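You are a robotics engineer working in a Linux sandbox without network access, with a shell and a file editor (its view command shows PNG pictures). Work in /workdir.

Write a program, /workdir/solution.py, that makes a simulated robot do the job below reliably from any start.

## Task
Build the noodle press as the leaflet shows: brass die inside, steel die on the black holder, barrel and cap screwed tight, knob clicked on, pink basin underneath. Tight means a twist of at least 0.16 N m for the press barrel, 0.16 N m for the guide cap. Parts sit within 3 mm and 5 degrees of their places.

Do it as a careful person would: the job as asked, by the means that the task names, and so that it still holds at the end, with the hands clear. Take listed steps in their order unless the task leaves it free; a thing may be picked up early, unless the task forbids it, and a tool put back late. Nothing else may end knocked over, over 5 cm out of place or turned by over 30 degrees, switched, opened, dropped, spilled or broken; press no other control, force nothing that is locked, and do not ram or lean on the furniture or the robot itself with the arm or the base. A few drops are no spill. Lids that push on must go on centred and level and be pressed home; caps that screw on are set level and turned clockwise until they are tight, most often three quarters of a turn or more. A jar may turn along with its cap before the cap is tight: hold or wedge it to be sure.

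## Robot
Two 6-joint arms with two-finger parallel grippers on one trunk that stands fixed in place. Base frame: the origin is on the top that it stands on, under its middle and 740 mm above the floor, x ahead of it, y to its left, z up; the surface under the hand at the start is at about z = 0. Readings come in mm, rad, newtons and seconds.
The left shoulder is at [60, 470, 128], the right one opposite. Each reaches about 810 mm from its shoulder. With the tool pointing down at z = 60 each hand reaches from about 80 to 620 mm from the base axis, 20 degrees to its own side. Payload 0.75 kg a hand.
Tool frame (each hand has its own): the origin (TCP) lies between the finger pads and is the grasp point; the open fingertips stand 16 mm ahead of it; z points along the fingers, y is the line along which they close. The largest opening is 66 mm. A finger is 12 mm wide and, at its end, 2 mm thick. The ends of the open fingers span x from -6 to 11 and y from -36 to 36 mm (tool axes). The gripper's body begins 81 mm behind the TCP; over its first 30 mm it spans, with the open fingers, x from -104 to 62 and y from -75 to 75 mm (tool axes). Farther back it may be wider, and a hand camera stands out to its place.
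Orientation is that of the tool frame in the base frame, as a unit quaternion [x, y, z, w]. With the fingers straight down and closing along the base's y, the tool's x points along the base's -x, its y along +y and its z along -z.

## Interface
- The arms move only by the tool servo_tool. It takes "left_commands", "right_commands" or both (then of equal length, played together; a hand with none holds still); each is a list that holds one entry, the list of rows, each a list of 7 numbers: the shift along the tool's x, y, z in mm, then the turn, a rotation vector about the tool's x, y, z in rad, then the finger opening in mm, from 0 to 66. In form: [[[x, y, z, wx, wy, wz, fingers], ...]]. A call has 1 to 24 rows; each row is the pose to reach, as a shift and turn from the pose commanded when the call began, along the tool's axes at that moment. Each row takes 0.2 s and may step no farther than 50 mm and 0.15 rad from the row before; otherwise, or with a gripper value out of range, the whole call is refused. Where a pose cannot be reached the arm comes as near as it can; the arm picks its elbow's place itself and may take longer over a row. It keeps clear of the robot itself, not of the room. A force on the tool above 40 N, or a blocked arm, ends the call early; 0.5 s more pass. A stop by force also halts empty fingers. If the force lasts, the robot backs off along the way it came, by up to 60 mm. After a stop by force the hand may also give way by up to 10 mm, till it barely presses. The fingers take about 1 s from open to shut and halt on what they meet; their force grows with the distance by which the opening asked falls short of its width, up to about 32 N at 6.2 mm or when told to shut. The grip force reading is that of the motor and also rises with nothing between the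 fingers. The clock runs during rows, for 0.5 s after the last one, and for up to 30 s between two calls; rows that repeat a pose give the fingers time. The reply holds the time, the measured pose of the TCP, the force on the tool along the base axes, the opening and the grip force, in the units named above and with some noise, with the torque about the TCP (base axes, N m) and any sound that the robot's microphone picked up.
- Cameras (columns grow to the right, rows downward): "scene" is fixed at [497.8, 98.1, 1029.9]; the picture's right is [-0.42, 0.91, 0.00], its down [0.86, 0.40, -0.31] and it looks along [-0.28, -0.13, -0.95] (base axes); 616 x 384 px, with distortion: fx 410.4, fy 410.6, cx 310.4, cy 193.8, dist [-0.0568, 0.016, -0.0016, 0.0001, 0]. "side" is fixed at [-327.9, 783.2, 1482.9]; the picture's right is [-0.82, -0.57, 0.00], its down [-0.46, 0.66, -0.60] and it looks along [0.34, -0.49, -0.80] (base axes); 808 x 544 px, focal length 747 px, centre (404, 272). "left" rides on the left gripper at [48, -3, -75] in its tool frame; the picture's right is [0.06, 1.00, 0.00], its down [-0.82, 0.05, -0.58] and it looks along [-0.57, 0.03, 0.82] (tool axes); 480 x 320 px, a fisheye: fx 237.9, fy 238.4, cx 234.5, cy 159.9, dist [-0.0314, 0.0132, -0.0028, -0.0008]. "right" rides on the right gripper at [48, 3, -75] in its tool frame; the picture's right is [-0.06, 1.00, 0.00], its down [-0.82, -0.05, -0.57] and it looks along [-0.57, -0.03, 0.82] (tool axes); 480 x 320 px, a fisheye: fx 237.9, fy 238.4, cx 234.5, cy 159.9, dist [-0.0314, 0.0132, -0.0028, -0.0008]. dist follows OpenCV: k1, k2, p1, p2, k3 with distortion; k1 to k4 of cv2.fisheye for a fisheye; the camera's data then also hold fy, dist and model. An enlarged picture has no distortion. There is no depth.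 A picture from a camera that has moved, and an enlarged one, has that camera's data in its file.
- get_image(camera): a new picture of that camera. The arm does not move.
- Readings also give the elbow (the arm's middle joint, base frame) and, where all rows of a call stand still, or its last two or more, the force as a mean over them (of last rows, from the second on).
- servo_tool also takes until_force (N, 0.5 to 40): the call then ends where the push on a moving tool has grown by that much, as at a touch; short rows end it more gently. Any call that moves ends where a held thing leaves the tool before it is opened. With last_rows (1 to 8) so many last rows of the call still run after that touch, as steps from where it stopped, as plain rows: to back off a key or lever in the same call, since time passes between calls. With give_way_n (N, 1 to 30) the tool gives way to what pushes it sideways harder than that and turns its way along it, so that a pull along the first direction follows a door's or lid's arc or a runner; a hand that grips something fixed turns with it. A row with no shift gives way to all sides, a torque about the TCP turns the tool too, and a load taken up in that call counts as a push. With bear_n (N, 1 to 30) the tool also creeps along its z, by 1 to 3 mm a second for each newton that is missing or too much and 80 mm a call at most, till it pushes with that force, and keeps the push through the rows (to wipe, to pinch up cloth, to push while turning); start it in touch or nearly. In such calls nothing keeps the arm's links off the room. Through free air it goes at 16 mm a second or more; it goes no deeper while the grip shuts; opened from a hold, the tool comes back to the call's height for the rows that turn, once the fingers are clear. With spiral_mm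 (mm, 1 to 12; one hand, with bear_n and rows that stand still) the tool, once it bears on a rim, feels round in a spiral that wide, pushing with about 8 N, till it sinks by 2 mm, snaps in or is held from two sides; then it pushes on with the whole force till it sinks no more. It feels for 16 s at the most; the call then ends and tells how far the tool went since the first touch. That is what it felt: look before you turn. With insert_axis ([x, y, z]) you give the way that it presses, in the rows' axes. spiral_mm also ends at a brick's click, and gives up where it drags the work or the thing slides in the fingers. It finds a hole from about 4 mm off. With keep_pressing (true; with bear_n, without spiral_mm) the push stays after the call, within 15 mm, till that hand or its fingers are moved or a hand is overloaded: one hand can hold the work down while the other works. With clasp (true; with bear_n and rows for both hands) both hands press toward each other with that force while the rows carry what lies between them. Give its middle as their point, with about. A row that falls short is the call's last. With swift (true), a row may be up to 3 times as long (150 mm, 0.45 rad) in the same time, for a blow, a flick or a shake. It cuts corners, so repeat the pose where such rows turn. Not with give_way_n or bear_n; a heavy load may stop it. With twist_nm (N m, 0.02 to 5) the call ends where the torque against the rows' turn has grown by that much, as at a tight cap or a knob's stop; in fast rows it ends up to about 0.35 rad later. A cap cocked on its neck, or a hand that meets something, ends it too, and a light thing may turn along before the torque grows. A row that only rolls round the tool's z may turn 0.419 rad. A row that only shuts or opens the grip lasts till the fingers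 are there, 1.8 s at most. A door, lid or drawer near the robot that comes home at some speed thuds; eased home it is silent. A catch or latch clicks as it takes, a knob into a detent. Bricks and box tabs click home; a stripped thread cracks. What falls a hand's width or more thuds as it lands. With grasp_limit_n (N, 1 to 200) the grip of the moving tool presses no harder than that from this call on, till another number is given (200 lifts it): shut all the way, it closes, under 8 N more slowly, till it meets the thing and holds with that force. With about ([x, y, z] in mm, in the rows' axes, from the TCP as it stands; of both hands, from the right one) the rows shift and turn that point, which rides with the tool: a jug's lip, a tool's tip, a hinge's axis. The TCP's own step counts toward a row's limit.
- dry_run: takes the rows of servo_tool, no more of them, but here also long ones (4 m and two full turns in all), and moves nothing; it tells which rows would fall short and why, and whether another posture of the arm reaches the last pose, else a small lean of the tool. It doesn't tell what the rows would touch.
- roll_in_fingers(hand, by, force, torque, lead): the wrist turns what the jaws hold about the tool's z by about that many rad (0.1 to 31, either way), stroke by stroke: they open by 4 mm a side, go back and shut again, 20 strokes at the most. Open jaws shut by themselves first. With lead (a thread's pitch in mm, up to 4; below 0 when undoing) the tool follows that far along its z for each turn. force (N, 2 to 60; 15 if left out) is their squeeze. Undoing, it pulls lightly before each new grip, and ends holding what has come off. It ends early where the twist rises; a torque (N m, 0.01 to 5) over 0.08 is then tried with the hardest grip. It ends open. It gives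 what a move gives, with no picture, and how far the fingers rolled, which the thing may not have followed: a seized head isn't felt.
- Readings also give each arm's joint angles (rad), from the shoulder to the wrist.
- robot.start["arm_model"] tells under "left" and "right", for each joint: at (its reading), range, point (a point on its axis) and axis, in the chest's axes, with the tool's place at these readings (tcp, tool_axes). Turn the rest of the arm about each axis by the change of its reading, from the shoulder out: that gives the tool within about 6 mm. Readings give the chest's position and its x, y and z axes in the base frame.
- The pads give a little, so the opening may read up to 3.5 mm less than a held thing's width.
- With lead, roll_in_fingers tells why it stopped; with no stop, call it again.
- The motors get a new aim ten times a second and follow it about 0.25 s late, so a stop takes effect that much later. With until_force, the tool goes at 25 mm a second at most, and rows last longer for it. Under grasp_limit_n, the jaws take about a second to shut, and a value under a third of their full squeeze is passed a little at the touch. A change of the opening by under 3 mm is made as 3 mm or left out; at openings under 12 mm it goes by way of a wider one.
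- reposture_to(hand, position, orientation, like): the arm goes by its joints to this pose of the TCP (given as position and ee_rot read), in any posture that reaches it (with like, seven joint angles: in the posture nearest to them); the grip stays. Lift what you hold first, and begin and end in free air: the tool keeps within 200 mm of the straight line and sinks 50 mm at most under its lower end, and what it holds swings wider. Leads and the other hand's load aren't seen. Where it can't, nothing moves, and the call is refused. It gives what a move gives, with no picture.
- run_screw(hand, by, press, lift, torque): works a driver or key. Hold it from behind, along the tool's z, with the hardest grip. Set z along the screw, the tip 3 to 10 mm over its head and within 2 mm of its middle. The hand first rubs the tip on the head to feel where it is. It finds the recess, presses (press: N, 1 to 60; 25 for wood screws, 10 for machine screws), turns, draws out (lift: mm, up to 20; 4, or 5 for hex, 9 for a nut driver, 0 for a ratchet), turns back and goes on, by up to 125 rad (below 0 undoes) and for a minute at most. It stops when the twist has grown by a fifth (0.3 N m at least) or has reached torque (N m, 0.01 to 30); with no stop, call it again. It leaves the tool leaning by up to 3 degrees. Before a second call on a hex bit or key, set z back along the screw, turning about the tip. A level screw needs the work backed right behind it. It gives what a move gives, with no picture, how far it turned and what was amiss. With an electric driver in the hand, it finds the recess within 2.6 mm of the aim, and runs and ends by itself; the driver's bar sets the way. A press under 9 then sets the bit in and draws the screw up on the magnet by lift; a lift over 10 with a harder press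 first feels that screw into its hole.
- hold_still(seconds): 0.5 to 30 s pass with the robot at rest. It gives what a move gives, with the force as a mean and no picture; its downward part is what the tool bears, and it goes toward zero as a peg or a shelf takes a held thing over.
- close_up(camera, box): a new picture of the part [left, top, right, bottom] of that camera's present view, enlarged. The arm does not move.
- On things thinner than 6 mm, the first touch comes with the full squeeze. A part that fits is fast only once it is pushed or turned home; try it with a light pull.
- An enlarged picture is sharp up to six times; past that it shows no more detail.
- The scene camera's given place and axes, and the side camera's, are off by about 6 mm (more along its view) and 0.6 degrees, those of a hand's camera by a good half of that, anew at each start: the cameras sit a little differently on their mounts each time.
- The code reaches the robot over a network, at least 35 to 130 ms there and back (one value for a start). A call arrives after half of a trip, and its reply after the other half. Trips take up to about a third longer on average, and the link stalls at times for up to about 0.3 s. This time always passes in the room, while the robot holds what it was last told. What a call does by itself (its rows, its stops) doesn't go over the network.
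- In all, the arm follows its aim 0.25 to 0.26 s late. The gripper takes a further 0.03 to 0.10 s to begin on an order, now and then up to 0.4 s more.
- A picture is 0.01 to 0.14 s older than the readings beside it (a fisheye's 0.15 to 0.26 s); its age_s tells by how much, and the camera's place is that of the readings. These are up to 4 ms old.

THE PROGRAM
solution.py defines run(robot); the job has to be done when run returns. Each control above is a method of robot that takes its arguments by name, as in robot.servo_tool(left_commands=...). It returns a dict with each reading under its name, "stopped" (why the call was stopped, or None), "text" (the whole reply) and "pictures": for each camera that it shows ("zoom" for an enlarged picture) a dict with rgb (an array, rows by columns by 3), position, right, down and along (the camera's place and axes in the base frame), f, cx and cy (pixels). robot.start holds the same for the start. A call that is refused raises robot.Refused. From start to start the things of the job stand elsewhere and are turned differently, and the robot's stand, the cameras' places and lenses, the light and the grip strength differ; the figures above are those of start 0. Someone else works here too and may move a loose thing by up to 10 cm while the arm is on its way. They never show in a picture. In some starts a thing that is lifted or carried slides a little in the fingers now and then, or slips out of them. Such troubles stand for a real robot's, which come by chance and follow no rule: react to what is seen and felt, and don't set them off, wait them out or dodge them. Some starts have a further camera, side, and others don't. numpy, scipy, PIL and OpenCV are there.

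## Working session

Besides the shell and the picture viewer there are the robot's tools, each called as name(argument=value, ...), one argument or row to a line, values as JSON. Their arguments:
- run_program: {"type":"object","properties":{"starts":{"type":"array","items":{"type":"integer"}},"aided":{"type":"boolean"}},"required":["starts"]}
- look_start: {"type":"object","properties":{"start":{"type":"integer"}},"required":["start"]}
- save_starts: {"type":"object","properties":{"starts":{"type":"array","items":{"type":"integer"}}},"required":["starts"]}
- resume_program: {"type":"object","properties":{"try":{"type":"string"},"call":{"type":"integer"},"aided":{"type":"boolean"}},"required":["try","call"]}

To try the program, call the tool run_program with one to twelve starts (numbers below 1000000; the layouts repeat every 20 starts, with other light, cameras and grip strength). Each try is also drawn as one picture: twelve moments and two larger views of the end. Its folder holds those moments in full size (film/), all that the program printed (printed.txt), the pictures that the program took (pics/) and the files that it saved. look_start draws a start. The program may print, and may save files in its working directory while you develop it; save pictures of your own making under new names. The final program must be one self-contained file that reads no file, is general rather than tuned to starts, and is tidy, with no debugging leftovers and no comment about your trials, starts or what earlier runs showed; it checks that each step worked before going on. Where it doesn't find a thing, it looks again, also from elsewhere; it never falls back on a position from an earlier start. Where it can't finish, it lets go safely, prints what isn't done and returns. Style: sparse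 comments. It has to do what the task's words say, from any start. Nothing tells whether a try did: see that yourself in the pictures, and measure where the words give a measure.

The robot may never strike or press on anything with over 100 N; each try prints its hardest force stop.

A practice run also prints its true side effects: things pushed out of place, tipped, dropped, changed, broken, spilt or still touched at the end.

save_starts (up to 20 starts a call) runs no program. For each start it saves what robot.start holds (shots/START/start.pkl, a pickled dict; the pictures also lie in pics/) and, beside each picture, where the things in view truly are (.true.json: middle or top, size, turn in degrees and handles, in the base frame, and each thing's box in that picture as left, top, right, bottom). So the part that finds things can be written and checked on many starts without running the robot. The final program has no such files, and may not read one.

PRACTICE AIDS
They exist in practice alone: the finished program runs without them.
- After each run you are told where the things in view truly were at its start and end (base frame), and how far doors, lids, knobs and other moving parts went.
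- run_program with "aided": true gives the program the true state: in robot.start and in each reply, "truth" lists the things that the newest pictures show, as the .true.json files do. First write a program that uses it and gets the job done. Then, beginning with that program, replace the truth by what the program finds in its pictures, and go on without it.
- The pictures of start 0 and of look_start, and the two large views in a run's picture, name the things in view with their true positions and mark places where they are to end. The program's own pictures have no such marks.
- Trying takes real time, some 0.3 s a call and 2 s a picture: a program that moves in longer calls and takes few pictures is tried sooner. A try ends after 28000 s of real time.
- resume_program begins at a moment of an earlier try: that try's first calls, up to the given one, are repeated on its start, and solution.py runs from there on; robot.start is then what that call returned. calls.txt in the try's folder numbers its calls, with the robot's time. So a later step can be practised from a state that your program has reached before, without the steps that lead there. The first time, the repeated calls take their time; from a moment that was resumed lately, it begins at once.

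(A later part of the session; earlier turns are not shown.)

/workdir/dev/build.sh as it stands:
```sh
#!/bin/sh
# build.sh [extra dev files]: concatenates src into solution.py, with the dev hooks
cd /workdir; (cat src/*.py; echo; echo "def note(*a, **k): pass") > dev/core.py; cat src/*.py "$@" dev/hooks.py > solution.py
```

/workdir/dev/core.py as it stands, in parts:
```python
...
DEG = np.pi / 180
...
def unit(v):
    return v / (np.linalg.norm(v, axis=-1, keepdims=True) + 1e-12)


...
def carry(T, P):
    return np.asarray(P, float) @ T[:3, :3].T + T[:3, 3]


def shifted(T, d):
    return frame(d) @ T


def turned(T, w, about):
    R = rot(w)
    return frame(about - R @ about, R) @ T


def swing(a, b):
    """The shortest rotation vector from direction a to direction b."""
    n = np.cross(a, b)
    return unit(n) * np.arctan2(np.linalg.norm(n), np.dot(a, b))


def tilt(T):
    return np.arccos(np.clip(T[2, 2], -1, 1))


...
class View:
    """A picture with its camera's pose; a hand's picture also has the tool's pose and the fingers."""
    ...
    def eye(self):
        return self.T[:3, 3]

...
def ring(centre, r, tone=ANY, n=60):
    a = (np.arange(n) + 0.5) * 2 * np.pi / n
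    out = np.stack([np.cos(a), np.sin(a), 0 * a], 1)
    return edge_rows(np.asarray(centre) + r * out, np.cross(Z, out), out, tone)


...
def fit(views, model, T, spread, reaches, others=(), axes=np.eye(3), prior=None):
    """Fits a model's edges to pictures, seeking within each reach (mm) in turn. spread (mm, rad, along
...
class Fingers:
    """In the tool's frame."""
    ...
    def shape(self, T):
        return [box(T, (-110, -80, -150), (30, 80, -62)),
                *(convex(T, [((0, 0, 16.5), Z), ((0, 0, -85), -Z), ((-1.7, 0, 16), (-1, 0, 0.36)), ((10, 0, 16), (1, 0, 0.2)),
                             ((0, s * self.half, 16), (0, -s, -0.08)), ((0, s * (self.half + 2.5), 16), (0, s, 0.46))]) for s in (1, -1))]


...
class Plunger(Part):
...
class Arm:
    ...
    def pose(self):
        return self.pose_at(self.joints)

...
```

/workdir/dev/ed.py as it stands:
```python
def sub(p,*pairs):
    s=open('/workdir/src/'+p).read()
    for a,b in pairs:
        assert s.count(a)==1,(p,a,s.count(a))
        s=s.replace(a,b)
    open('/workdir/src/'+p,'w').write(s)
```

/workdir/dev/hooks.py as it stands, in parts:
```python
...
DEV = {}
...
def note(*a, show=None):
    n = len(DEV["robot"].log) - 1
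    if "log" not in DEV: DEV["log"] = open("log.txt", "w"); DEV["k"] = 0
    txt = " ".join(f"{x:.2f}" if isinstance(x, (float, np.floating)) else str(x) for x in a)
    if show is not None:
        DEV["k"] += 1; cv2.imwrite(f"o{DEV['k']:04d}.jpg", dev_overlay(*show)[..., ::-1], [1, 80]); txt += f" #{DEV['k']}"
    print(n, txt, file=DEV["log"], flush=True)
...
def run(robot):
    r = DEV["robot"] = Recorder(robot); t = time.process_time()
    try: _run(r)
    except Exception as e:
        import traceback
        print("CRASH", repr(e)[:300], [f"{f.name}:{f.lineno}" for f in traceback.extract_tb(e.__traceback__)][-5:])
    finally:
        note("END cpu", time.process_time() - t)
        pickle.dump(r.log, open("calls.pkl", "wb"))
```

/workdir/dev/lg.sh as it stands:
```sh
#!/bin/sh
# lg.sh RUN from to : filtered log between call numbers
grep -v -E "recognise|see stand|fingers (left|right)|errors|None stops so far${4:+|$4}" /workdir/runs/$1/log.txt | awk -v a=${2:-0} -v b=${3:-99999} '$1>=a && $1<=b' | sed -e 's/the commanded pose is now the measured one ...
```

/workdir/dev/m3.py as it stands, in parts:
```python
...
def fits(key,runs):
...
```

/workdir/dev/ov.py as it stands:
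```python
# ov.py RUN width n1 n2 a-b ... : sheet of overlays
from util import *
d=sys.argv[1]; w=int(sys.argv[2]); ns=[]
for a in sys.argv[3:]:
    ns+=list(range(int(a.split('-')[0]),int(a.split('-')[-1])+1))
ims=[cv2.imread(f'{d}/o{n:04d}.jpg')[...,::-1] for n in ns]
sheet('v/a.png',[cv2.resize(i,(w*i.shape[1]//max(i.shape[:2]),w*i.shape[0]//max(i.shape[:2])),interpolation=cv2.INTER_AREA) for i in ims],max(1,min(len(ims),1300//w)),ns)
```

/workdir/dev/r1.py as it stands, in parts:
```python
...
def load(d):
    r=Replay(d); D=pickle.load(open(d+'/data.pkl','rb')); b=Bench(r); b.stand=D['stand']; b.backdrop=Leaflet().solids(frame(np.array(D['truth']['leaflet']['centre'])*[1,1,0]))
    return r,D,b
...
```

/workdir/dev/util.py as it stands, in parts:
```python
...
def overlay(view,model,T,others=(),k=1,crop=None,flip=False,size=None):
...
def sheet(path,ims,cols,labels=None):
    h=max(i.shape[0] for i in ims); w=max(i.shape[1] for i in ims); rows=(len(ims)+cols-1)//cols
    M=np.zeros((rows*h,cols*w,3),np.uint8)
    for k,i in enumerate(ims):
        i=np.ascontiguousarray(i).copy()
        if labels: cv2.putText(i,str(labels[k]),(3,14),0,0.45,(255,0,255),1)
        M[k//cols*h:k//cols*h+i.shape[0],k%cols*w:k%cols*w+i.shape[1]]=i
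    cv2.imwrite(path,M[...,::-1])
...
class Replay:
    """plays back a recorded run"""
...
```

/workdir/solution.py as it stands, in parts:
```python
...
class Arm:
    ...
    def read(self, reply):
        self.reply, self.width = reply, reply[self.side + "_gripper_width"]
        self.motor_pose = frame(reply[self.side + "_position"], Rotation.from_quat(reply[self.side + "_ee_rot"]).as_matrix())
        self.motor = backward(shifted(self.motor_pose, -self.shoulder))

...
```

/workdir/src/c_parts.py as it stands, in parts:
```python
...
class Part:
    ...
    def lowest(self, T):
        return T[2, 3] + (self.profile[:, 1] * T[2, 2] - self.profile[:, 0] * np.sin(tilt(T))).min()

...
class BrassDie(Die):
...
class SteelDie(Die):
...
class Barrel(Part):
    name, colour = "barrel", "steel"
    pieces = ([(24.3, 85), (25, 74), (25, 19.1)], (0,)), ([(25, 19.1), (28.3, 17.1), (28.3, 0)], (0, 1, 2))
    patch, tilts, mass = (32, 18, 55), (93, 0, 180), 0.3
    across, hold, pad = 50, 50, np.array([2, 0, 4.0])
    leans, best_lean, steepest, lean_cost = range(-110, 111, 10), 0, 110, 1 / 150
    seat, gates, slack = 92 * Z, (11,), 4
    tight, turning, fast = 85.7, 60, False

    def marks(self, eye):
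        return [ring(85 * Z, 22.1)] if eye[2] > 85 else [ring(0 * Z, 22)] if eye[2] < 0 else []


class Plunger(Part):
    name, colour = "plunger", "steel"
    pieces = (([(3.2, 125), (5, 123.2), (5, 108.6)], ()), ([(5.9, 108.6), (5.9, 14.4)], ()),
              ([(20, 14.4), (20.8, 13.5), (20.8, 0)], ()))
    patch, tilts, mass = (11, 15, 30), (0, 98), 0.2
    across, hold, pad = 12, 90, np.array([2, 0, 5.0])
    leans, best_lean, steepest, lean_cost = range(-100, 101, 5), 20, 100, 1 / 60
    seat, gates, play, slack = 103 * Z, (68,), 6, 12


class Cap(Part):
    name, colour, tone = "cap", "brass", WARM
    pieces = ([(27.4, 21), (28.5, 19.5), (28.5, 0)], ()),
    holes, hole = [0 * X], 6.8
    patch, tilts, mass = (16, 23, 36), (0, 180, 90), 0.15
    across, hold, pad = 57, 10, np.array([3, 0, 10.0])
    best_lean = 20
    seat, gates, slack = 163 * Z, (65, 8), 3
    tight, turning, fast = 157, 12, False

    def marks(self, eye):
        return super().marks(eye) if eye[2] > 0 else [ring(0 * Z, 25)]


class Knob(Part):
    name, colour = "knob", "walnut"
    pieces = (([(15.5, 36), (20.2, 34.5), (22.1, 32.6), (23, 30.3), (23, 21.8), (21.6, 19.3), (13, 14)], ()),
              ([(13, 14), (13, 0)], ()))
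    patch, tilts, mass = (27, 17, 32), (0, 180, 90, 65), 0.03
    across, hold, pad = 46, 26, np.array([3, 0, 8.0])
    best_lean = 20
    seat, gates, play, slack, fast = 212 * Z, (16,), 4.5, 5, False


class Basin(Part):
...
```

View /workdir/v/a.png

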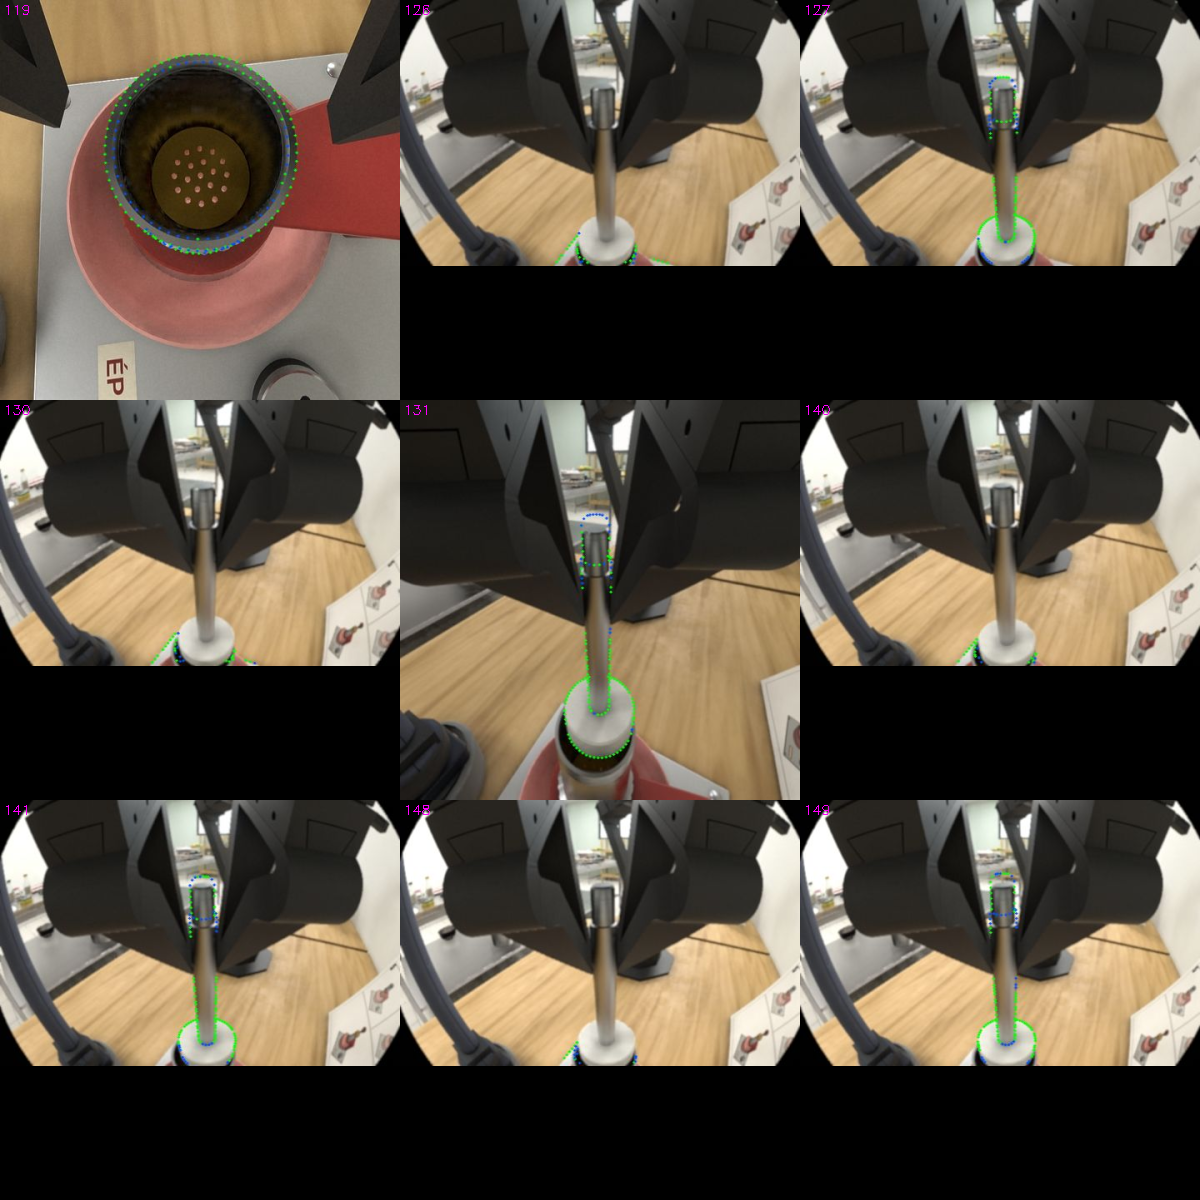

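```bash
cd /workdir && cat dev/util.py | head -70; ls runs/035_start78/pics | sed -n '100,104p'; python dev/ov.py runs/035_start78 480 120 121 122 123
```

```text
import sys,glob,pickle,json; sys.path.insert(0,'/workdir/dev')
from core import *
np.set_printoptions(suppress=True,linewidth=200,precision=2)
def overlay(view,model,T,others=(),k=1,crop=None,flip=False,size=None):
    E=visible_edges(view,model,T,others); im=view.rgb
    if crop:
        c=view.project(carry(T,model.middle)); h=crop*view.scale(carry(T,model.middle)); k=size/(2*h); o=c-h
        im=cv2.warpAffine(im,np.array([[k,0,-o[0]*k],[0,k,-o[1]*k]]),(size,size),flags=cv2.INTER_CUBIC)
    else: o=np.zeros(2)-.5+.5/k; im=cv2.resize(im,None,fx=k,fy=k,interpolation=cv2.INTER_CUBIC)
    im=np.ascontiguousarray(im)
    if len(E):
        sc=view.scale(carry(T,model.middle))
        P,uv,n,off,f=seek_edges(view,E,T,max(2,.8*sc))
        for u,g,ok in zip(uv,off,f):
            cv2.circle(im,tuple(int(round(x*8)) for x in (u-o)*k),8,(0,255,0) if ((ok>0)&(abs(g)<max(.9,.3*sc))).any() else (0,80,255),-1,cv2.LINE_AA,3)
    return im[::-1,::-1] if flip else im
def sheet(path,ims,cols,labels=None):
    h=max(i.shape[0] for i in ims); w=max(i.shape[1] for i in ims); rows=(len(ims)+cols-1)//cols
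    M=np.zeros((rows*h,cols*w,3),np.uint8)
    for k,i in enumerate(ims):
        i=np.ascontiguousarray(i).copy()
        if labels: cv2.putText(i,str(labels[k]),(3,14),0,0.45,(255,0,255),1)
        M[k//cols*h:k//cols*h+i.shape[0],k%cols*w:k%cols*w+i.shape[1]]=i
    cv2.imwrite(path,M[...,::-1])
def loadpic(path):
    d=json.load(open(path+'.json')); d={k:(np.array(v) if isinstance(v,list) else v) for k,v in d.items()}
    d['rgb']=cv2.imread(path+'.png')[...,::-1].copy(); return d
class Replay:
    """plays back a recorded run"""
    class Refused(Exception): pass
    def __init__(s,d):
        s.d=d; s.log=pickle.load(open(d+'/calls.pkl','rb')); s.files=sorted(glob.glob(d+'/pics/*.png'),key=lambda f:(int(f.split('/')[-1].split('_')[0]),f)); s.n=0
        s.start=s.log[0][2]
        for k,p in s.start['pictures'].items(): p['rgb']=cv2.imread(f'{d}/pics/000_{k}.png')[...,::-1].copy()
        s.files=[f for f in s.files if '/000_' not in f]; i=0
        for name,kw,r in s.log[1:]:
            if isinstance(r,dict):
                for k,p in r['pictures'].items(): p['file']=s.files[i]; i+=1
    def reply(s,n):
        r=s.log[n][2]
        if isinstance(r,str): raise s.Refused(r)
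        return {**r,'pictures':{k:{**p,'rgb':cv2.imread(p['file'])[...,::-1].copy()} for k,p in r['pictures'].items()}}
    def __getattr__(s,name):
        def call(**kw):
            s.n+=1
            if s.n>=len(s.log) or s.log[s.n][0]!=name: raise SystemExit(f'replay ends at {s.n} {name}')
            return s.reply(s.n)
        return call
080_zoom.png
084_left.json
084_left.png
085_zoom.json
085_zoom.png
```

View /workdir/v/a.png

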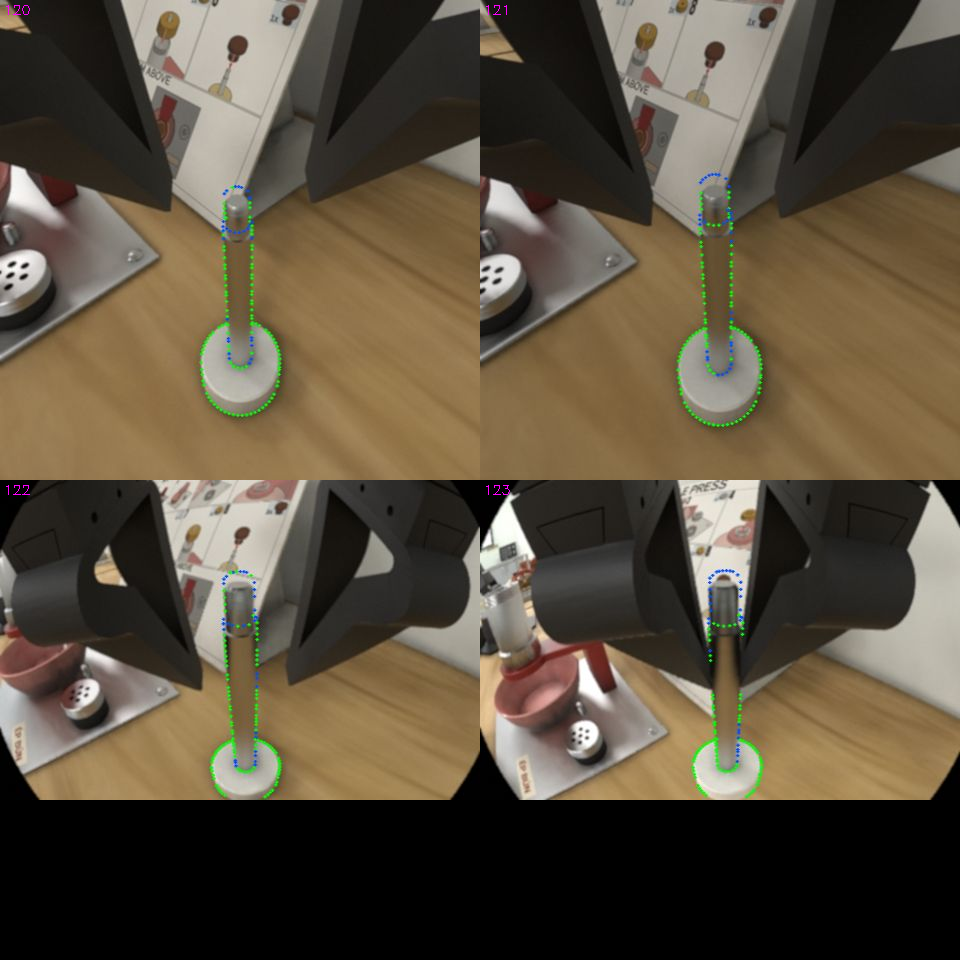

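```bash
cd /workdir && cat > dev/grab.py <<'E'
# grab.py RUN... : replays each run with its own solution.py and saves the inputs of measure/sight
import sys,pickle,os,re,numpy as np
from util import Replay
from multiprocessing import Pool
def one(run):
    src=open(f'/workdir/runs/{run}/solution.py').read().split('import pickle, time')[0]
    g={'note':lambda *a,**k:None,'truth':lambda *a:R.get_image(camera='scene'),'print':lambda *a:None}
    R=Replay('/workdir/runs/'+run); out=[]
    g['DEV']={'robot':R}; g['NAMES']=__import__('collections').defaultdict(str)
    exec(src,g)
    def note(*a,show=None):
        if show is not None:
            v,m,T,o=show; out.append(dict(n=R.n,kind=a[0],name=getattr(m,'name','stand'),pic={k:x for k,x in v.pic.items() if k!='rgb'},T=v.T,tool=v.tool,width=getattr(v.camera,'width',0),pose=T,args=a[1:],held=getattr(getattr(v.camera,'held',None),'name',None),fixed=[p.name for p in getattr(m,'fixed',[])]))
    g['note']=note
    try: g['run'](R)
    except SystemExit as e: print(run,e,len(R.log))
    pickle.dump(out,open(f'/workdir/runs/{run}/fits.pkl','wb'))
with Pool(2) as P: P.map(one,sys.argv[1:],1)
E
time python dev/grab.py 035_start78 035_start63 035_start61 035_start69 035_start47 035_start52
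```

```text
real	6m26.270s
user	8m56.538s
sys	0m5.247s
```

```bash
cd /workdir && python - <<'E'
s=open('dev/hooks.py').read()
s=s.replace('''        DEV["k"] += 1; cv2''','''        v, m, T, o = show
        DEV.setdefault("fits", []).append(dict(n=n, kind=a[0], name=getattr(m, "name", "stand"), pic={k: x for k, x in v.pic.items() if k != "rgb"}, T=v.T, tool=v.tool, width=getattr(v.camera, "width", 0), pose=T, args=a[1:], held=getattr(getattr(v.camera, "held", None), "name", None), fixed=[p.name for p in getattr(m, "fixed", [])]))
        DEV["k"] += 1; cv2''')
s=s.replace('''        pickle.dump(r.log, open("calls.pkl", "wb"))''','''        pickle.dump(r.log, open("calls.pkl", "wb")); pickle.dump(DEV.get("fits"), open("fits.pkl", "wb"))''')
open('dev/hooks.py','w').write(s)
open('dev/util.py','a').write('''
def fits(run):
    """the recorded fits of a run (index = overlay number - 1), each with a function that gives its View"""
    d='/workdir/runs/'+run; F=pickle.load(open(d+'/fits.pkl','rb')); R=Replay(d)
    pics=[p for _,_,r in R.log if isinstance(r,dict) for p in r['pictures'].values() if 'file' in p]
    for f in F:
        def view(f=f):
            file=f['pic'].get('file') or [p['file'] for p in pics if all(np.array_equal(p[k],f['pic'][k]) for k in ('position','along','cx','cy','f'))][-1]
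            return View({**f['pic'],'rgb':cv2.imread(file)[...,::-1].copy()},f['T'],f['tool'],Fingers(f['width']).shape(f['tool']) if f['tool'] is not None else ())
        f['view']=view
    return F
''')
E
cat > dev/q1.py <<'E'
from util import *
p=Plunger(); ims=[];lab=[]
for run in ('035_start78','035_start63','035_start61','035_start69','035_start47','035_start52'):
    F=[(i+1,f) for i,f in enumerate(fits(run)) if f['name']=='plunger' and f['kind']=='measure'][:3]
    for i,f in F:
        v=f['view'](); T=f['pose']; s=unit(carry(T,[0,0,10])-v.eye); row=[]
        for d in (-6,-3,0,3,6,9):
            U=shifted(T,d*s); U=turned(U,swing(U[:3,2],Z),U[:3,3])
            r=fit([v],p,U,[2,2,2,.008,.008,.01],[1.7,1,.6])
            row.append(f"{r.share:.2f}/{r.pose[2,3]:.1f}")
        print(run,i,f"{f['args'][1]:.2f} z={T[2,3]:.1f} tilt={tilt(T)/DEG:.1f} |",*row)
E
python dev/q1.py
```

```text
035_start78 120 0.76 z=5.5 tilt=0.5 | 0.73/7.0 0.76/6.3 0.78/5.8 0.77/5.0 0.72/0.4 0.70/-0.5
035_start78 121 0.75 z=5.7 tilt=0.8 | 0.73/6.3 0.75/5.8 0.75/5.4 0.76/4.9 0.67/0.6 0.65/0.0
035_start78 122 0.75 z=4.3 tilt=0.4 | 0.73/4.9 0.74/4.6 0.75/4.4 0.76/3.5 0.69/0.2 0.54/-2.3
035_start63 107 0.74 z=0.7 tilt=0.6 | 0.78/4.2 0.80/2.5 0.75/0.9 0.76/-0.7 0.76/-2.6 0.62/-4.7
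035_start63 164 0.91 z=2.3 tilt=1.4 | 0.82/4.3 0.85/3.6 0.85/3.2 0.84/2.7 0.80/-0.7 0.79/-1.5
035_start63 165 0.81 z=2.5 tilt=0.3 | 0.78/3.4 0.81/2.9 0.81/2.6 0.81/2.2 0.79/-0.6 0.76/-1.1
035_start61 89 0.96 z=1.4 tilt=0.3 | 0.92/2.7 0.94/2.1 0.96/1.6 0.96/0.9 0.82/-0.1 0.66/-1.3
035_start61 143 0.84 z=4.7 tilt=0.6 | 0.82/6.3 0.83/5.7 0.81/4.6 0.83/3.6 0.78/0.6 0.79/0.2
035_start61 144 0.81 z=4.9 tilt=0.4 | 0.75/6.8 0.80/5.4 0.82/4.8 0.80/4.4 0.75/0.6 0.73/-0.4
035_start69 148 0.89 z=3.2 tilt=1.1 | 0.79/4.9 0.80/4.2 0.79/3.6 0.80/2.9 0.74/-0.6 0.67/-2.6
035_start69 150 0.86 z=4.1 tilt=0.3 | 0.86/4.9 0.86/4.5 0.86/4.1 0.84/3.7 0.77/0.3 0.75/-0.5
035_start69 151 0.81 z=3.2 tilt=0.4 | 0.81/3.9 0.80/3.6 0.80/3.3 0.80/2.4 0.81/-0.0 0.64/-2.8
035_start47 171 0.81 z=4.6 tilt=0.4 | 0.78/6.1 0.79/5.4 0.82/4.6 0.82/3.8 0.63/-0.2 0.62/-1.6
035_start47 172 0.79 z=4.6 tilt=0.5 | 0.80/5.6 0.80/5.2 0.80/4.8 0.79/3.9 0.68/0.2 0.66/-1.0
035_start47 173 0.76 z=3.6 tilt=0.5 | 0.70/5.4 0.69/4.3 0.74/3.9 0.73/3.2 0.64/0.3 0.60/-5.0
035_start52 101 0.99 z=2.3 tilt=0.6 | 0.99/3.7 0.99/3.2 0.99/2.7 0.99/2.1 0.98/0.9 0.72/-2.0
035_start52 158 0.90 z=2.0 tilt=1.1 | 0.81/3.8 0.79/3.3 0.82/2.6 0.86/1.5 0.78/-1.3 0.72/-2.8
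035_start52 159 0.80 z=2.9 tilt=0.2 | 0.82/4.2 0.81/3.3 0.80/3.0 0.79/2.3 0.75/-0.3 0.73/-0.9
```

```bash
cd /workdir && cat > dev/q2.py <<'E'
from util import *
p=Plunger(); ims=[]
for run,i in (('035_start78',121),('035_start61',144),('035_start69',150)):
    f=fits(run)[i-1]; v=f['view'](); T=f['pose']; s=unit(carry(T,[0,0,10])-v.eye)
    U=shifted(T,-T[2,3]/s[2]*s); U=turned(U,swing(U[:3,2],Z),U[:3,3]); U=fit([v],p,U,[2,2,.3,.008,.008,.01],[1.7,1,.6]).pose
    for z,h in ((8,30),(112,20)):
        p.middle=z*Z; ims.append(overlay(v,p,U,crop=h,size=400,flip=True)); p.middle=62*Z
sheet('v/a.png',ims[0::2]+ims[1::2],3)
E
python dev/q2.py
```

```text
(no output)
```

View /workdir/v/a.png

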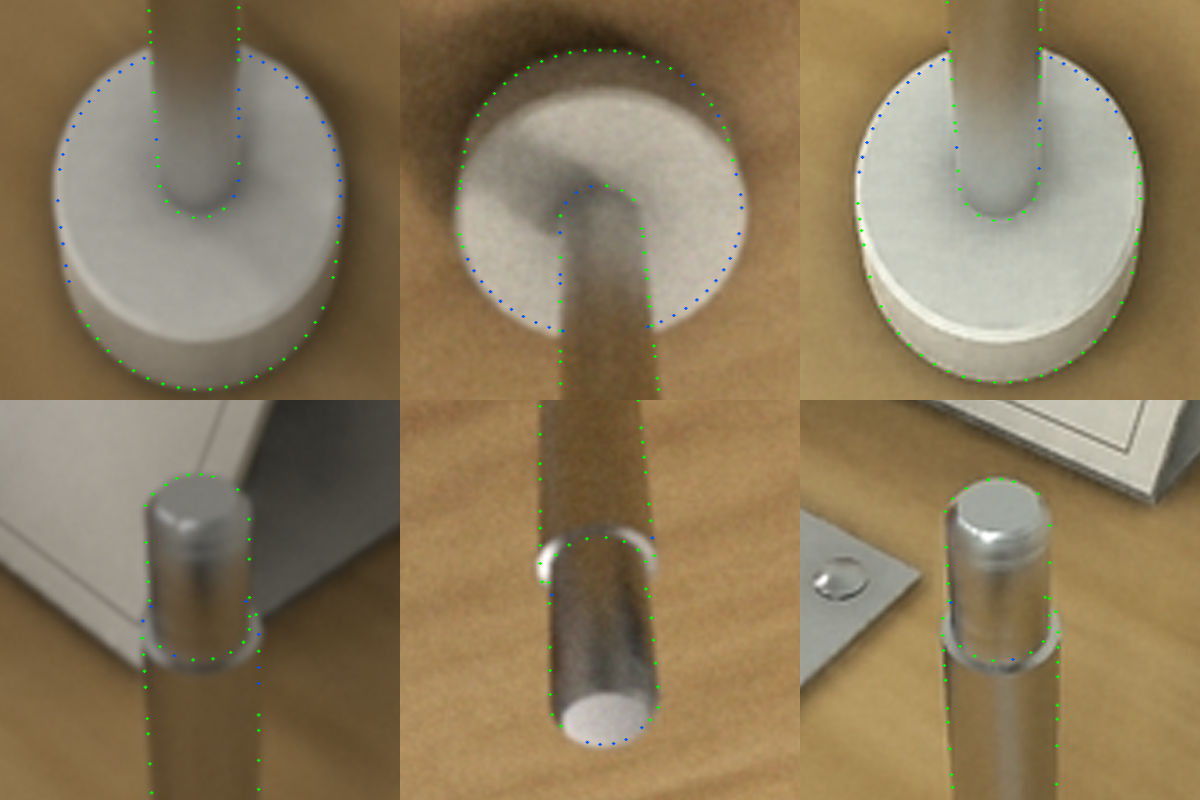

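```bash
cd /workdir && cat > dev/q3.py <<'E'
from util import *
from multiprocessing import Pool
D=[]
for run in ('035_start78','035_start63','035_start61','035_start69','035_start47','035_start52'):
    F=[f for f in fits(run) if f['name']=='plunger' and f['kind']=='measure' and f['pic']['f']>260 and f['pose'][2,3]<8][:4]
    for f in F[-2:]:
        v=f['view'](); T=f['pose']; s=unit(carry(T,[0,0,10])-v.eye); U=shifted(T,-T[2,3]/s[2]*s); D.append((v,turned(U,swing(U[:3,2],Z),U[:3,3])))
def score(a):
    R,H,c,rr,crease=a
    class P(Plunger): pieces=(([(3.6,125),(5,123.4),(5,109)],()),([(rr,109),(rr,H)],(0,)if crease else()),([(R-c,H),(R,H-c),(R,c),(R-c,0)],(1,) if crease else ()))
    p=P(); r=[fit([v],p,U,[2,2,3,.008,.008,.01],[1.7,1,.6]) for v,U in D]
    return a,np.mean([x.share for x in r]),np.mean([x.pose[2,3] for x in r]),np.std([x.pose[2,3] for x in r])
A=[(R,H,c,6,cr) for R in (21.2,21.5,21.8) for H in (14,15) for c in (0.1,1) for cr in (0,1)]
with Pool(2) as Q:
    for a,s,z,d in Q.map(score,A): print(a,f"{s:.3f} {z:.2f} {d:.2f}")
E
python dev/q3.py
```

```text
(21.2, 14, 0.1, 6, 0) 0.803 -0.33 0.53
(21.2, 14, 0.1, 6, 1) 0.788 -0.18 0.49
(21.2, 14, 1, 6, 0) 0.729 0.90 1.23
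(21.2, 14, 1, 6, 1) 0.719 1.17 0.87
(21.2, 15, 0.1, 6, 0) 0.803 -1.29 0.85
(21.2, 15, 0.1, 6, 1) 0.766 -0.68 0.68
(21.2, 15, 1, 6, 0) 0.796 -0.08 0.47
(21.2, 15, 1, 6, 1) 0.783 0.10 0.66
(21.5, 14, 0.1, 6, 0) 0.810 -1.72 1.04
(21.5, 14, 0.1, 6, 1) 0.803 -1.64 1.05
(21.5, 14, 1, 6, 0) 0.799 -0.53 0.42
(21.5, 14, 1, 6, 1) 0.755 -0.89 0.65
(21.5, 15, 0.1, 6, 0) 0.776 -2.60 1.15
(21.5, 15, 0.1, 6, 1) 0.743 -2.32 1.12
(21.5, 15, 1, 6, 0) 0.804 -1.35 0.85
(21.5, 15, 1, 6, 1) 0.802 -1.35 0.85
(21.8, 14, 0.1, 6, 0) 0.788 -3.21 1.44
(21.8, 14, 0.1, 6, 1) 0.791 -3.37 1.41
(21.8, 14, 1, 6, 0) 0.800 -1.59 0.97
(21.8, 14, 1, 6, 1) 0.758 -1.95 1.03
(21.8, 15, 0.1, 6, 0) 0.741 -4.28 2.14
(21.8, 15, 0.1, 6, 1) 0.720 -3.73 1.59
(21.8, 15, 1, 6, 0) 0.790 -2.94 1.44
(21.8, 15, 1, 6, 1) 0.793 -3.19 1.38
```

```bash
cd /workdir && python - <<'E'
import sys; sys.path.insert(0,'dev')
from ed import sub
sub('c_parts.py',('''(([(3.2, 125), (5, 123.2), (5, 108.6)], ()), ([(5.9, 108.6), (5.9, 14.4)], ()),
              ([(20, 14.4), (20.8, 13.5), (20.8, 0)], ()))''','''(([(3.6, 125), (5, 123.4), (5, 109)], ()), ([(6, 109), (6, 14.5)], (0,)),
              ([(20.8, 14.5), (21.3, 14), (21.3, 0.5), (20.8, 0)], ()))'''))
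from util import *
P={p.name:p for p in (Basin(),SteelDie(),BrassDie(),Barrel(),Plunger(),Cap(),Knob())}; Z_={n:[] for n in P}
for run in ('035_start78','035_start63','035_start61','035_start69','035_start47','035_start52'):
    for f in pickle.load(open(f'runs/{run}/fits.pkl','rb')):
        if f['kind']=='measure' and f['held'] is None and f['args'][1]>.6:
            z=P[f['name']].lowest(f['pose'])
            if z<9 and not(f['name']=='basin' and z>2.5 and abs(f['pose'][1,3])<80): Z_[f['name']].append((z,f['args'][1]))
for n,z in Z_.items(): print(n,len(z),np.median(z,0),np.std(z,0))
E
```

```text
basin 18 [-1.45  0.92] [1.14 0.04]
steel die 18 [-0.46  0.96] [0.8  0.06]
brass die 21 [-0.59  0.99] [0.59 0.07]
barrel 15 [-0.18  0.64] [1.39 0.03]
plunger 48 [3.08 0.78] [1.03 0.08]
cap 13 [1.84 0.84] [1.48 0.06]
knob 13 [-1.41  0.97] [0.4  0.02]
```

```bash
cd /workdir && sh dev/build.sh && cat > dev/q4.py <<'E'
from util import *
P={p.name:p for p in (Basin(),SteelDie(),BrassDie(),Barrel(),Plunger(),Cap(),Knob())}
ims=[];lab=[]
for name,ks in (('cap',(1,)),('barrel',(1,))):
  for run in ('035_start63','035_start61','035_start69'):
    F=[f for f in fits(run) if f['name']==name and f['kind']=='measure']
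    for k in ks:
        f=F[k]; ims.append(overlay(f['view'](),P[name],f['pose'],crop=P[name].size*1.1,size=420,flip=True)); lab.append(f"{run} {f['args'][1]:.2f} z{P[name].lowest(f['pose']):.1f}")
sheet('v/a.png',ims,3,lab)
E
python dev/q4.py
```

```text
(no output)
```

View /workdir/v/a.png

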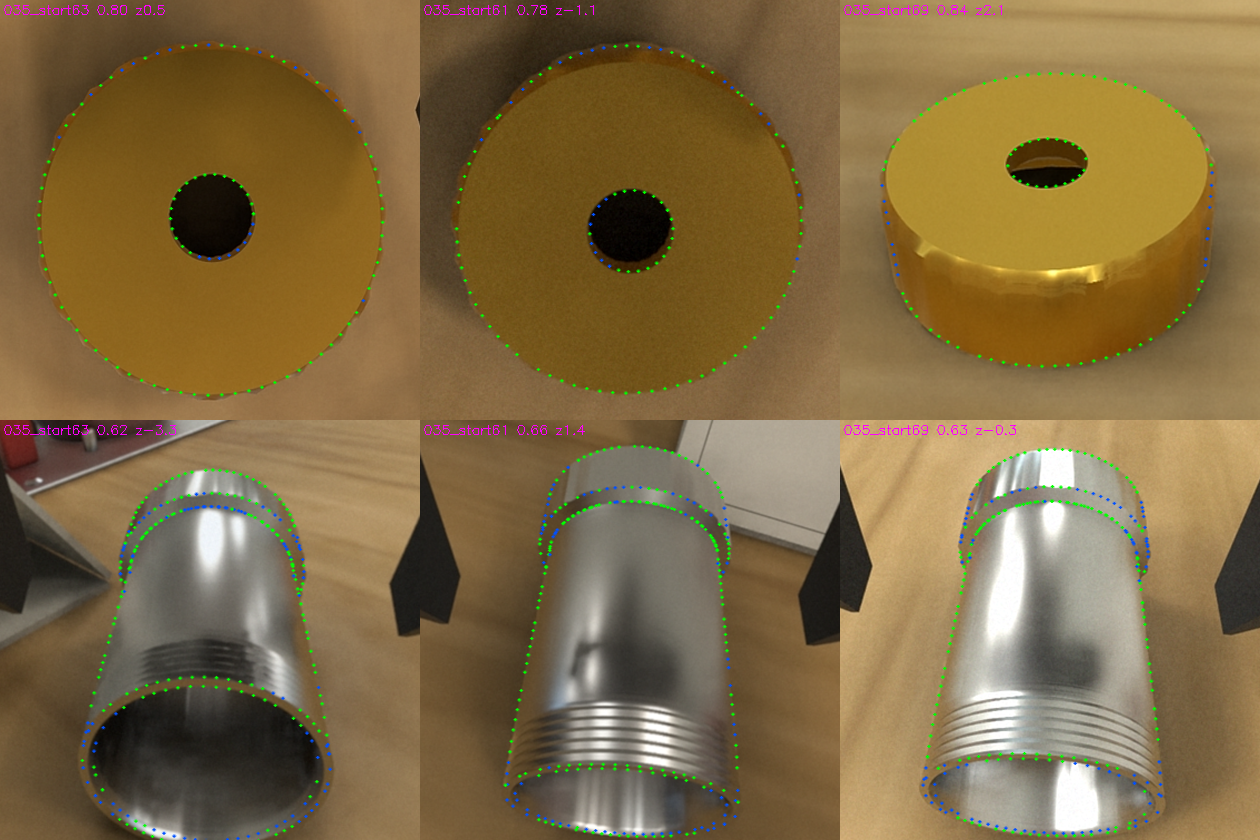

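```bash
cd /workdir && cat > dev/q5.py <<'E'
# coordinate descent on a part's shape
from util import *
from multiprocessing import Pool
name=sys.argv[1]
def barrel(x):
    class P(Barrel):
        pieces=([(x['rt'],85),(x['r1'],74),(x['r1'],x['z1'])],(0,)),([(x['r1'],x['z1']),(x['rc'],x['z2']),(x['rc'],0)],(0,1,2))
        def marks(s,eye): return [ring(85*Z,x['bore'])] if eye[2]>85 else [ring(0*Z,x['fb'])] if eye[2]<0 else []
    return P()
def cap(x):
    class P(Cap):
        pieces=([(x['rt'],21),(x['r'],x['z1']),(x['r'],x['z2']),(x['rb'],0)],()),
        hole=x['hole']
    return P()
def knob(x):
    class P(Knob):
        pieces=(([(x['r0'],36),(x['r1'],34.5),(x['r2'],32.6),(x['r'],30.3),(x['r'],21.8),(x['r3'],19.3),(x['n'],x['z'])],()),([(x['n'],x['z']),(x['n'],0)],()))
    return P()
make,x={'barrel':(barrel,dict(rt=24.3,r1=25,z1=19.1,rc=28.3,z2=17.1,bore=22.1,fb=22)),'cap':(cap,dict(rt=27.4,r=29,z1=19,z2=2,rb=28.5,hole=6.8)),'knob':(knob,dict(r0=15.5,r1=20.2,r2=22.1,r=23,r3=21.6,n=13,z=14))}[name]
D=[]; p0=make(x)
for run in ('035_start78','035_start63','035_start61','035_start69','035_start47','035_start52'):
    F=[f for f in fits(run) if f['name']==name and f['kind']=='measure' and f['args'][1]>.55]
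    table_=[f for f in F if p0.lowest(f['pose'])<8][-2:]; held=[f for f in F if f['held'] and p0.lowest(f['pose'])>60][1:2]; seated=[f for f in F if not f['held'] and p0.lowest(f['pose'])>60][:1]
    for f in table_+held+seated: D.append((f['view'](),f['pose'],any(f is t for t in table_)))
def score(x):
    p=make(x); r=[fit([v],p,U,[2,2,3,.015,.015,.015],[1.7,1,.6]) for v,U,_ in D]
    z=np.mean([p.lowest(a.pose) for a,d in zip(r,D) if d[2]]); s=np.mean([a.share for a in r])
    return s-0.004*(z+.6)**2,s,z
with Pool(2) as Q:
    best=score(x); print(len(D),best)
    for step in (1,.5,.3,.3):
        for k in x:
            C=[{**x,k:round(x[k]+d,2)} for d in (-step,step)]
            for c,s in zip(C,Q.map(score,C)):
                if s[0]>best[0]+.001: best,x=s,c
        print(np.array(best),x,flush=True)
E
for n in barrel cap knob; do python dev/q5.py $n; done
```

```text
24 (np.float64(0.6532211556669393), np.float64(0.6538898765052388), np.float64(-0.1911232342442745))
[0.67 0.67 0.01] {'rt': 24.3, 'r1': 25, 'z1': 20.1, 'rc': 28.3, 'z2': 17.1, 'bore': 22.1, 'fb': 22}
[0.75 0.76 0.56] {'rt': 24.8, 'r1': 24.5, 'z1': 19.6, 'rc': 28.3, 'z2': 17.1, 'bore': 22.6, 'fb': 22}
[0.83 0.83 0.59] {'rt': 24.5, 'r1': 24.5, 'z1': 19.3, 'rc': 28.3, 'z2': 17.4, 'bore': 22.6, 'fb': 22}
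[0.83 0.83 0.59] {'rt': 24.5, 'r1': 24.5, 'z1': 19.3, 'rc': 28.3, 'z2': 17.4, 'bore': 22.6, 'fb': 22}
12 (np.float64(0.785634048323122), np.float64(0.785636686159318), np.float64(-0.6256799347547047))
[0.79 0.79 0.01] {'rt': 27.4, 'r': 29, 'z1': 18, 'z2': 2, 'rb': 28.5, 'hole': 6.8}
[0.8  0.82 1.42] {'rt': 27.4, 'r': 28.5, 'z1': 18, 'z2': 1.5, 'rb': 28.0, 'hole': 6.8}
[0.8  0.82 1.42] {'rt': 27.4, 'r': 28.5, 'z1': 18, 'z2': 1.5, 'rb': 28.0, 'hole': 6.8}
[0.8  0.82 1.42] {'rt': 27.4, 'r': 28.5, 'z1': 18, 'z2': 1.5, 'rb': 28.0, 'hole': 6.8}
11 (np.float64(0.9607924518205647), np.float64(0.9623192367536357), np.float64(-1.2178156952261339))
[ 0.96  0.97 -1.15] {'r0': 14.5, 'r1': 20.2, 'r2': 22.1, 'r': 23, 'r3': 21.6, 'n': 13, 'z': 14}
[ 0.97  0.97 -0.96] {'r0': 14.5, 'r1': 19.7, 'r2': 22.1, 'r': 23, 'r3': 21.6, 'n': 13, 'z': 14}
[ 0.98  0.98 -0.95] {'r0': 14.2, 'r1': 19.7, 'r2': 22.1, 'r': 23, 'r3': 21.6, 'n': 13, 'z': 14}
[ 0.98  0.98 -0.95] {'r0': 14.2, 'r1': 19.7, 'r2': 22.1, 'r': 23, 'r3': 21.6, 'n': 13, 'z': 14}
```

```bash
cd /workdir && sed -i "s/dict(rt=27.4,r=29,z1=19,z2=2,rb=28.5,hole=6.8)/dict(rt=27.9,r=29,z1=18,z2=1.5,rb=28.5,hole=6.95)/; s/dict(rt=24.3,r1=25,z1=19.1,rc=28.3,z2=17.1,bore=22.1,fb=22)/dict(rt=24.7,r1=24.7,z1=19.3,rc=28.6,z2=17.4,bore=22.8,fb=22)/; s/for step in (1,.5,.3,.3)/for step in (.5,.25,.15)/" dev/q5.py; for n in cap barrel; do python dev/q5.py $n; done
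```

```text
12 (np.float64(0.8113539725837708), np.float64(0.8121963568578144), np.float64(-0.1410925272880272))
[ 0.82  0.82 -0.07] {'rt': 27.9, 'r': 29, 'z1': 18, 'z2': 2.0, 'rb': 28.5, 'hole': 6.95}
[0.82 0.82 0.01] {'rt': 27.9, 'r': 29, 'z1': 17.75, 'z2': 2.0, 'rb': 28.5, 'hole': 6.95}
[0.82 0.82 0.01] {'rt': 27.9, 'r': 29, 'z1': 17.75, 'z2': 2.0, 'rb': 28.5, 'hole': 6.95}
24 (np.float64(0.8282478312913895), np.float64(0.8296556110505824), np.float64(-0.0067505248226220615))
[ 0.85  0.85 -0.2 ] {'rt': 24.7, 'r1': 24.7, 'z1': 18.8, 'rc': 28.6, 'z2': 16.9, 'bore': 22.8, 'fb': 22}
[ 0.85  0.85 -0.2 ] {'rt': 24.7, 'r1': 24.7, 'z1': 18.8, 'rc': 28.6, 'z2': 16.9, 'bore': 22.8, 'fb': 22}
[ 0.85  0.85 -0.2 ] {'rt': 24.7, 'r1': 24.7, 'z1': 18.8, 'rc': 28.6, 'z2': 16.9, 'bore': 22.8, 'fb': 22}
```

```bash
cd /workdir && W=140 dev/lg.sh 035_start54 165 260 "sight" | head -60
```

```text
165 TRUTH {'name': 'fine die', 'centre': [318.0, 60.0, 96.0], 'yaw': 161.0, 'tilt': 0, 'foot_top_z': [88.0, 103.0]}
165 PLAN barrel left 60.00 37
170 measure barrel 0.29 [10.19 -5.09  0.01] [ 0.08 -1.01 14.15] #101
170 TROUBLE the barrel is not where it should be
171 TRUTH {'name': 'press barrel', 'centre': [427.0, 326.0, 28.0], 'yaw': -99.0, 'tilt': 93, 'foot_top_z': [-10.0, 65.0]}
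174 PLAN barrel left 80.00 37
177 measure barrel 0.86 [-0.02  0.    0.31] [-0.1  -0.73  0.03] #103
180 measure barrel 0.86 [-0.97  0.52  0.17] [ 0.03  0.22 -0.03] #104
183 measure barrel 0.79 [ 1.62 -1.16 -1.16] [-0.   -0.01 -0.02] #105
186 gripped 49.30 31.60 [-0.32  0.79  0.04]
189 measure barrel 0.76 [ 0.21  0.18 -0.39] [0.02 0.08 0.12] #106
193 measure barrel 0.81 [ 0.29  0.13 -0.08] [-0.26  0.37 -0.  ] #108
196 measure barrel 0.78 [0.02 0.15 0.09] [-0.13  0.16 -0.  ] #110
196 off [ 0.06 -1.48  0.94] 0.31
199 measure barrel 0.78 [0.01 0.   0.08] [ 0.03 -0.01  0.  ] #112
199 off [ 0.28 -0.57 -0.27] 0.45
202 measure barrel 0.75 [ 0.4   0.61 -0.41] [ 1.96 -0.5   0.01] #114
202 GATE 11 False [1.29 1.31 0.81] 1.54 [5.7, -2.4, -2.2]
207 measure barrel 0.88 [ 0.79  1.82 -0.97] [-2.46  0.63 -0.01] #116
207 inspect barrel [1.23 2.78 0.31] 0.98
207 TROUBLE the barrel doesn't sit right
208 TRUTH {'name': 'press barrel', 'centre': [317.0, 60.0, 134.0], 'yaw': 157.0, 'tilt': 0, 'foot_top_z': [92.0, 177.0]}
209 PLAN barrel left 0.00 37
213 measure barrel 0.61 [-0.8  -2.51 -3.65] [-0.74 -0.52  0.  ] #117
216 measure barrel 0.57 [-0.28  0.07  1.14] [-0.85 -0.25 -0.  ] #118
219 measure barrel 0.62 [-0.54 -0.06  3.95] [-0.86 -0.72  0.  ] #119
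221 gripped 49.40 31.80 [-0.14 -0.99 -0.43]
224 measure barrel 0.44 [ 1.64 -0.28 -1.04] [-0.28 -0.43 -0.01] #120
225 measure barrel 0.51 [ 6.03 -8.6   6.63] [ 0.18 -0.06 -0.  ] #121
226 measure barrel 0.42 [ 2.07 -3.14 -7.14] [-0.12 -0.06  0.  ] #122
227 measure barrel 0.62 [ 1.52 -2.35 -7.22] [-2.29 -1.81 -0.01] #123
229 measure barrel 0.62 [-0.02  0.02 -0.14] [ 0.01  0.03 -0.  ] #125
230 measure barrel 0.60 [-0.02 -0.02 -0.25] [-0.    0.02 -0.  ] #126
231 measure barrel 0.54 [ 0.31 -0.52 10.11] [ 0.37 -0.11  0.01] #127
232 measure barrel 0.50 [ 1.17 -4.55  5.09] [ 1.15  1.52 -0.01] #128
232 off [ -0.14   0.19 -14.2 ] 1.16
234   >> stopped in row 4 (left hand): the held thing left the tool;  stopped in row 4 (left hand): the held thing left the tool; 
234 TROUBLE the barrel slipped out of the fingers
235 TRUTH {'name': 'press barrel', 'centre': [317.0, 60.0, 134.0], 'yaw': 150.0, 'tilt': 0, 'foot_top_z': [91.0, 176.0]}
```

```bash
cd /workdir && python - <<'E'
import sys; sys.path.insert(0,'dev')
from ed import sub
sub('c_parts.py',
('''([(24.3, 85), (25, 74), (25, 19.1)], (0,)), ([(25, 19.1), (28.3, 17.1), (28.3, 0)], (0, 1, 2))''','''([(24.7, 85), (24.7, 18.8)], (0,)), ([(24.7, 18.8), (28.6, 16.9), (28.6, 0)], (0, 1, 2))'''),
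('ring(85 * Z, 22.1)','ring(85 * Z, 22.8)'),
('''([(27.4, 21), (28.5, 19.5), (28.5, 0)], ()),
    holes, hole = [0 * X], 6.8''','''([(27.9, 21), (29, 18), (29, 2), (28.5, 0)], ()),
    holes, hole = [0 * X], 6.95'''),
('[(15.5, 36), (20.2, 34.5),','[(14.2, 36), (19.7, 34.5),'))
E
cat > dev/slips.py <<'E'
import pickle,glob,sys,re
for f in sorted(sum((glob.glob(f'/workdir/runs/{a}_start*/calls.pkl') for a in sys.argv[1:]),[])):
    L=pickle.load(open(f,'rb')); log=open(f[:-9]+'log.txt').read().split('\n')
    for k,l in enumerate(log):
        if 'TROUBLE' in l and 'slipped' in l:
            i=int(l.split()[0]); kw,r=L[i][1:]; side='left' if 'left_commands' in kw else 'right'
            t=re.sub(r"[\[\]{}',]|name|centre|foot_top_z|\.0",'',log[k+1])
            print(f[14:-10],i,side,r[side+'_position'],len(kw[side+'_commands'][0]),r['stopped'][:18] if r['stopped'] else None,t[10:])
E
python dev/slips.py 029 030 031 032 033 034 035
```

```text
032_start47 139 left [208.2, 123.4, 192.7] 14 stopped in row 7 ( : noodle basin : 132 101 27 yaw: -171 tilt: 5 : -3 57
032_start47 207 left [208.0, 187.5, 142.9] 11 stopped in row 11  : noodle basin : 197 187 24 yaw: -142 tilt: 1 : 0 48
034_start54 684 left [318.0, 42.8, 223.9] 10 None : wooden knob : 317 59 230 yaw: 121 tilt: 0 : 212 248
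035_start47 199 right [270.5, -280.6, 66.9] 8 stopped in row 5 ( : fine die : 266 -282 8 yaw: -149 tilt: 0 : 0 15
035_start50 156 right [245.1, 14.6, 154.8] 20 stopped in row 10  : fine die : 312 5 12 yaw: 102 tilt: 180 : 4 19
035_start52 299 right [301.3, -35.4, 368.6] 18 stopped in row 12  : press plunger : 276 -269 14 yaw: -71 tilt: 98 : -24 52
035_start54 234 left [310.9, 49.8, 214.3] 4 stopped in row 4 ( : press barrel : 317 60 134 yaw: 150 tilt: 0 : 91 176
035_start69 294 right [358.1, -262.4, 153.9] 8 stopped in row 7 ( : press plunger : 357 -266 63 yaw: 84 tilt: 0 : 0 125
```

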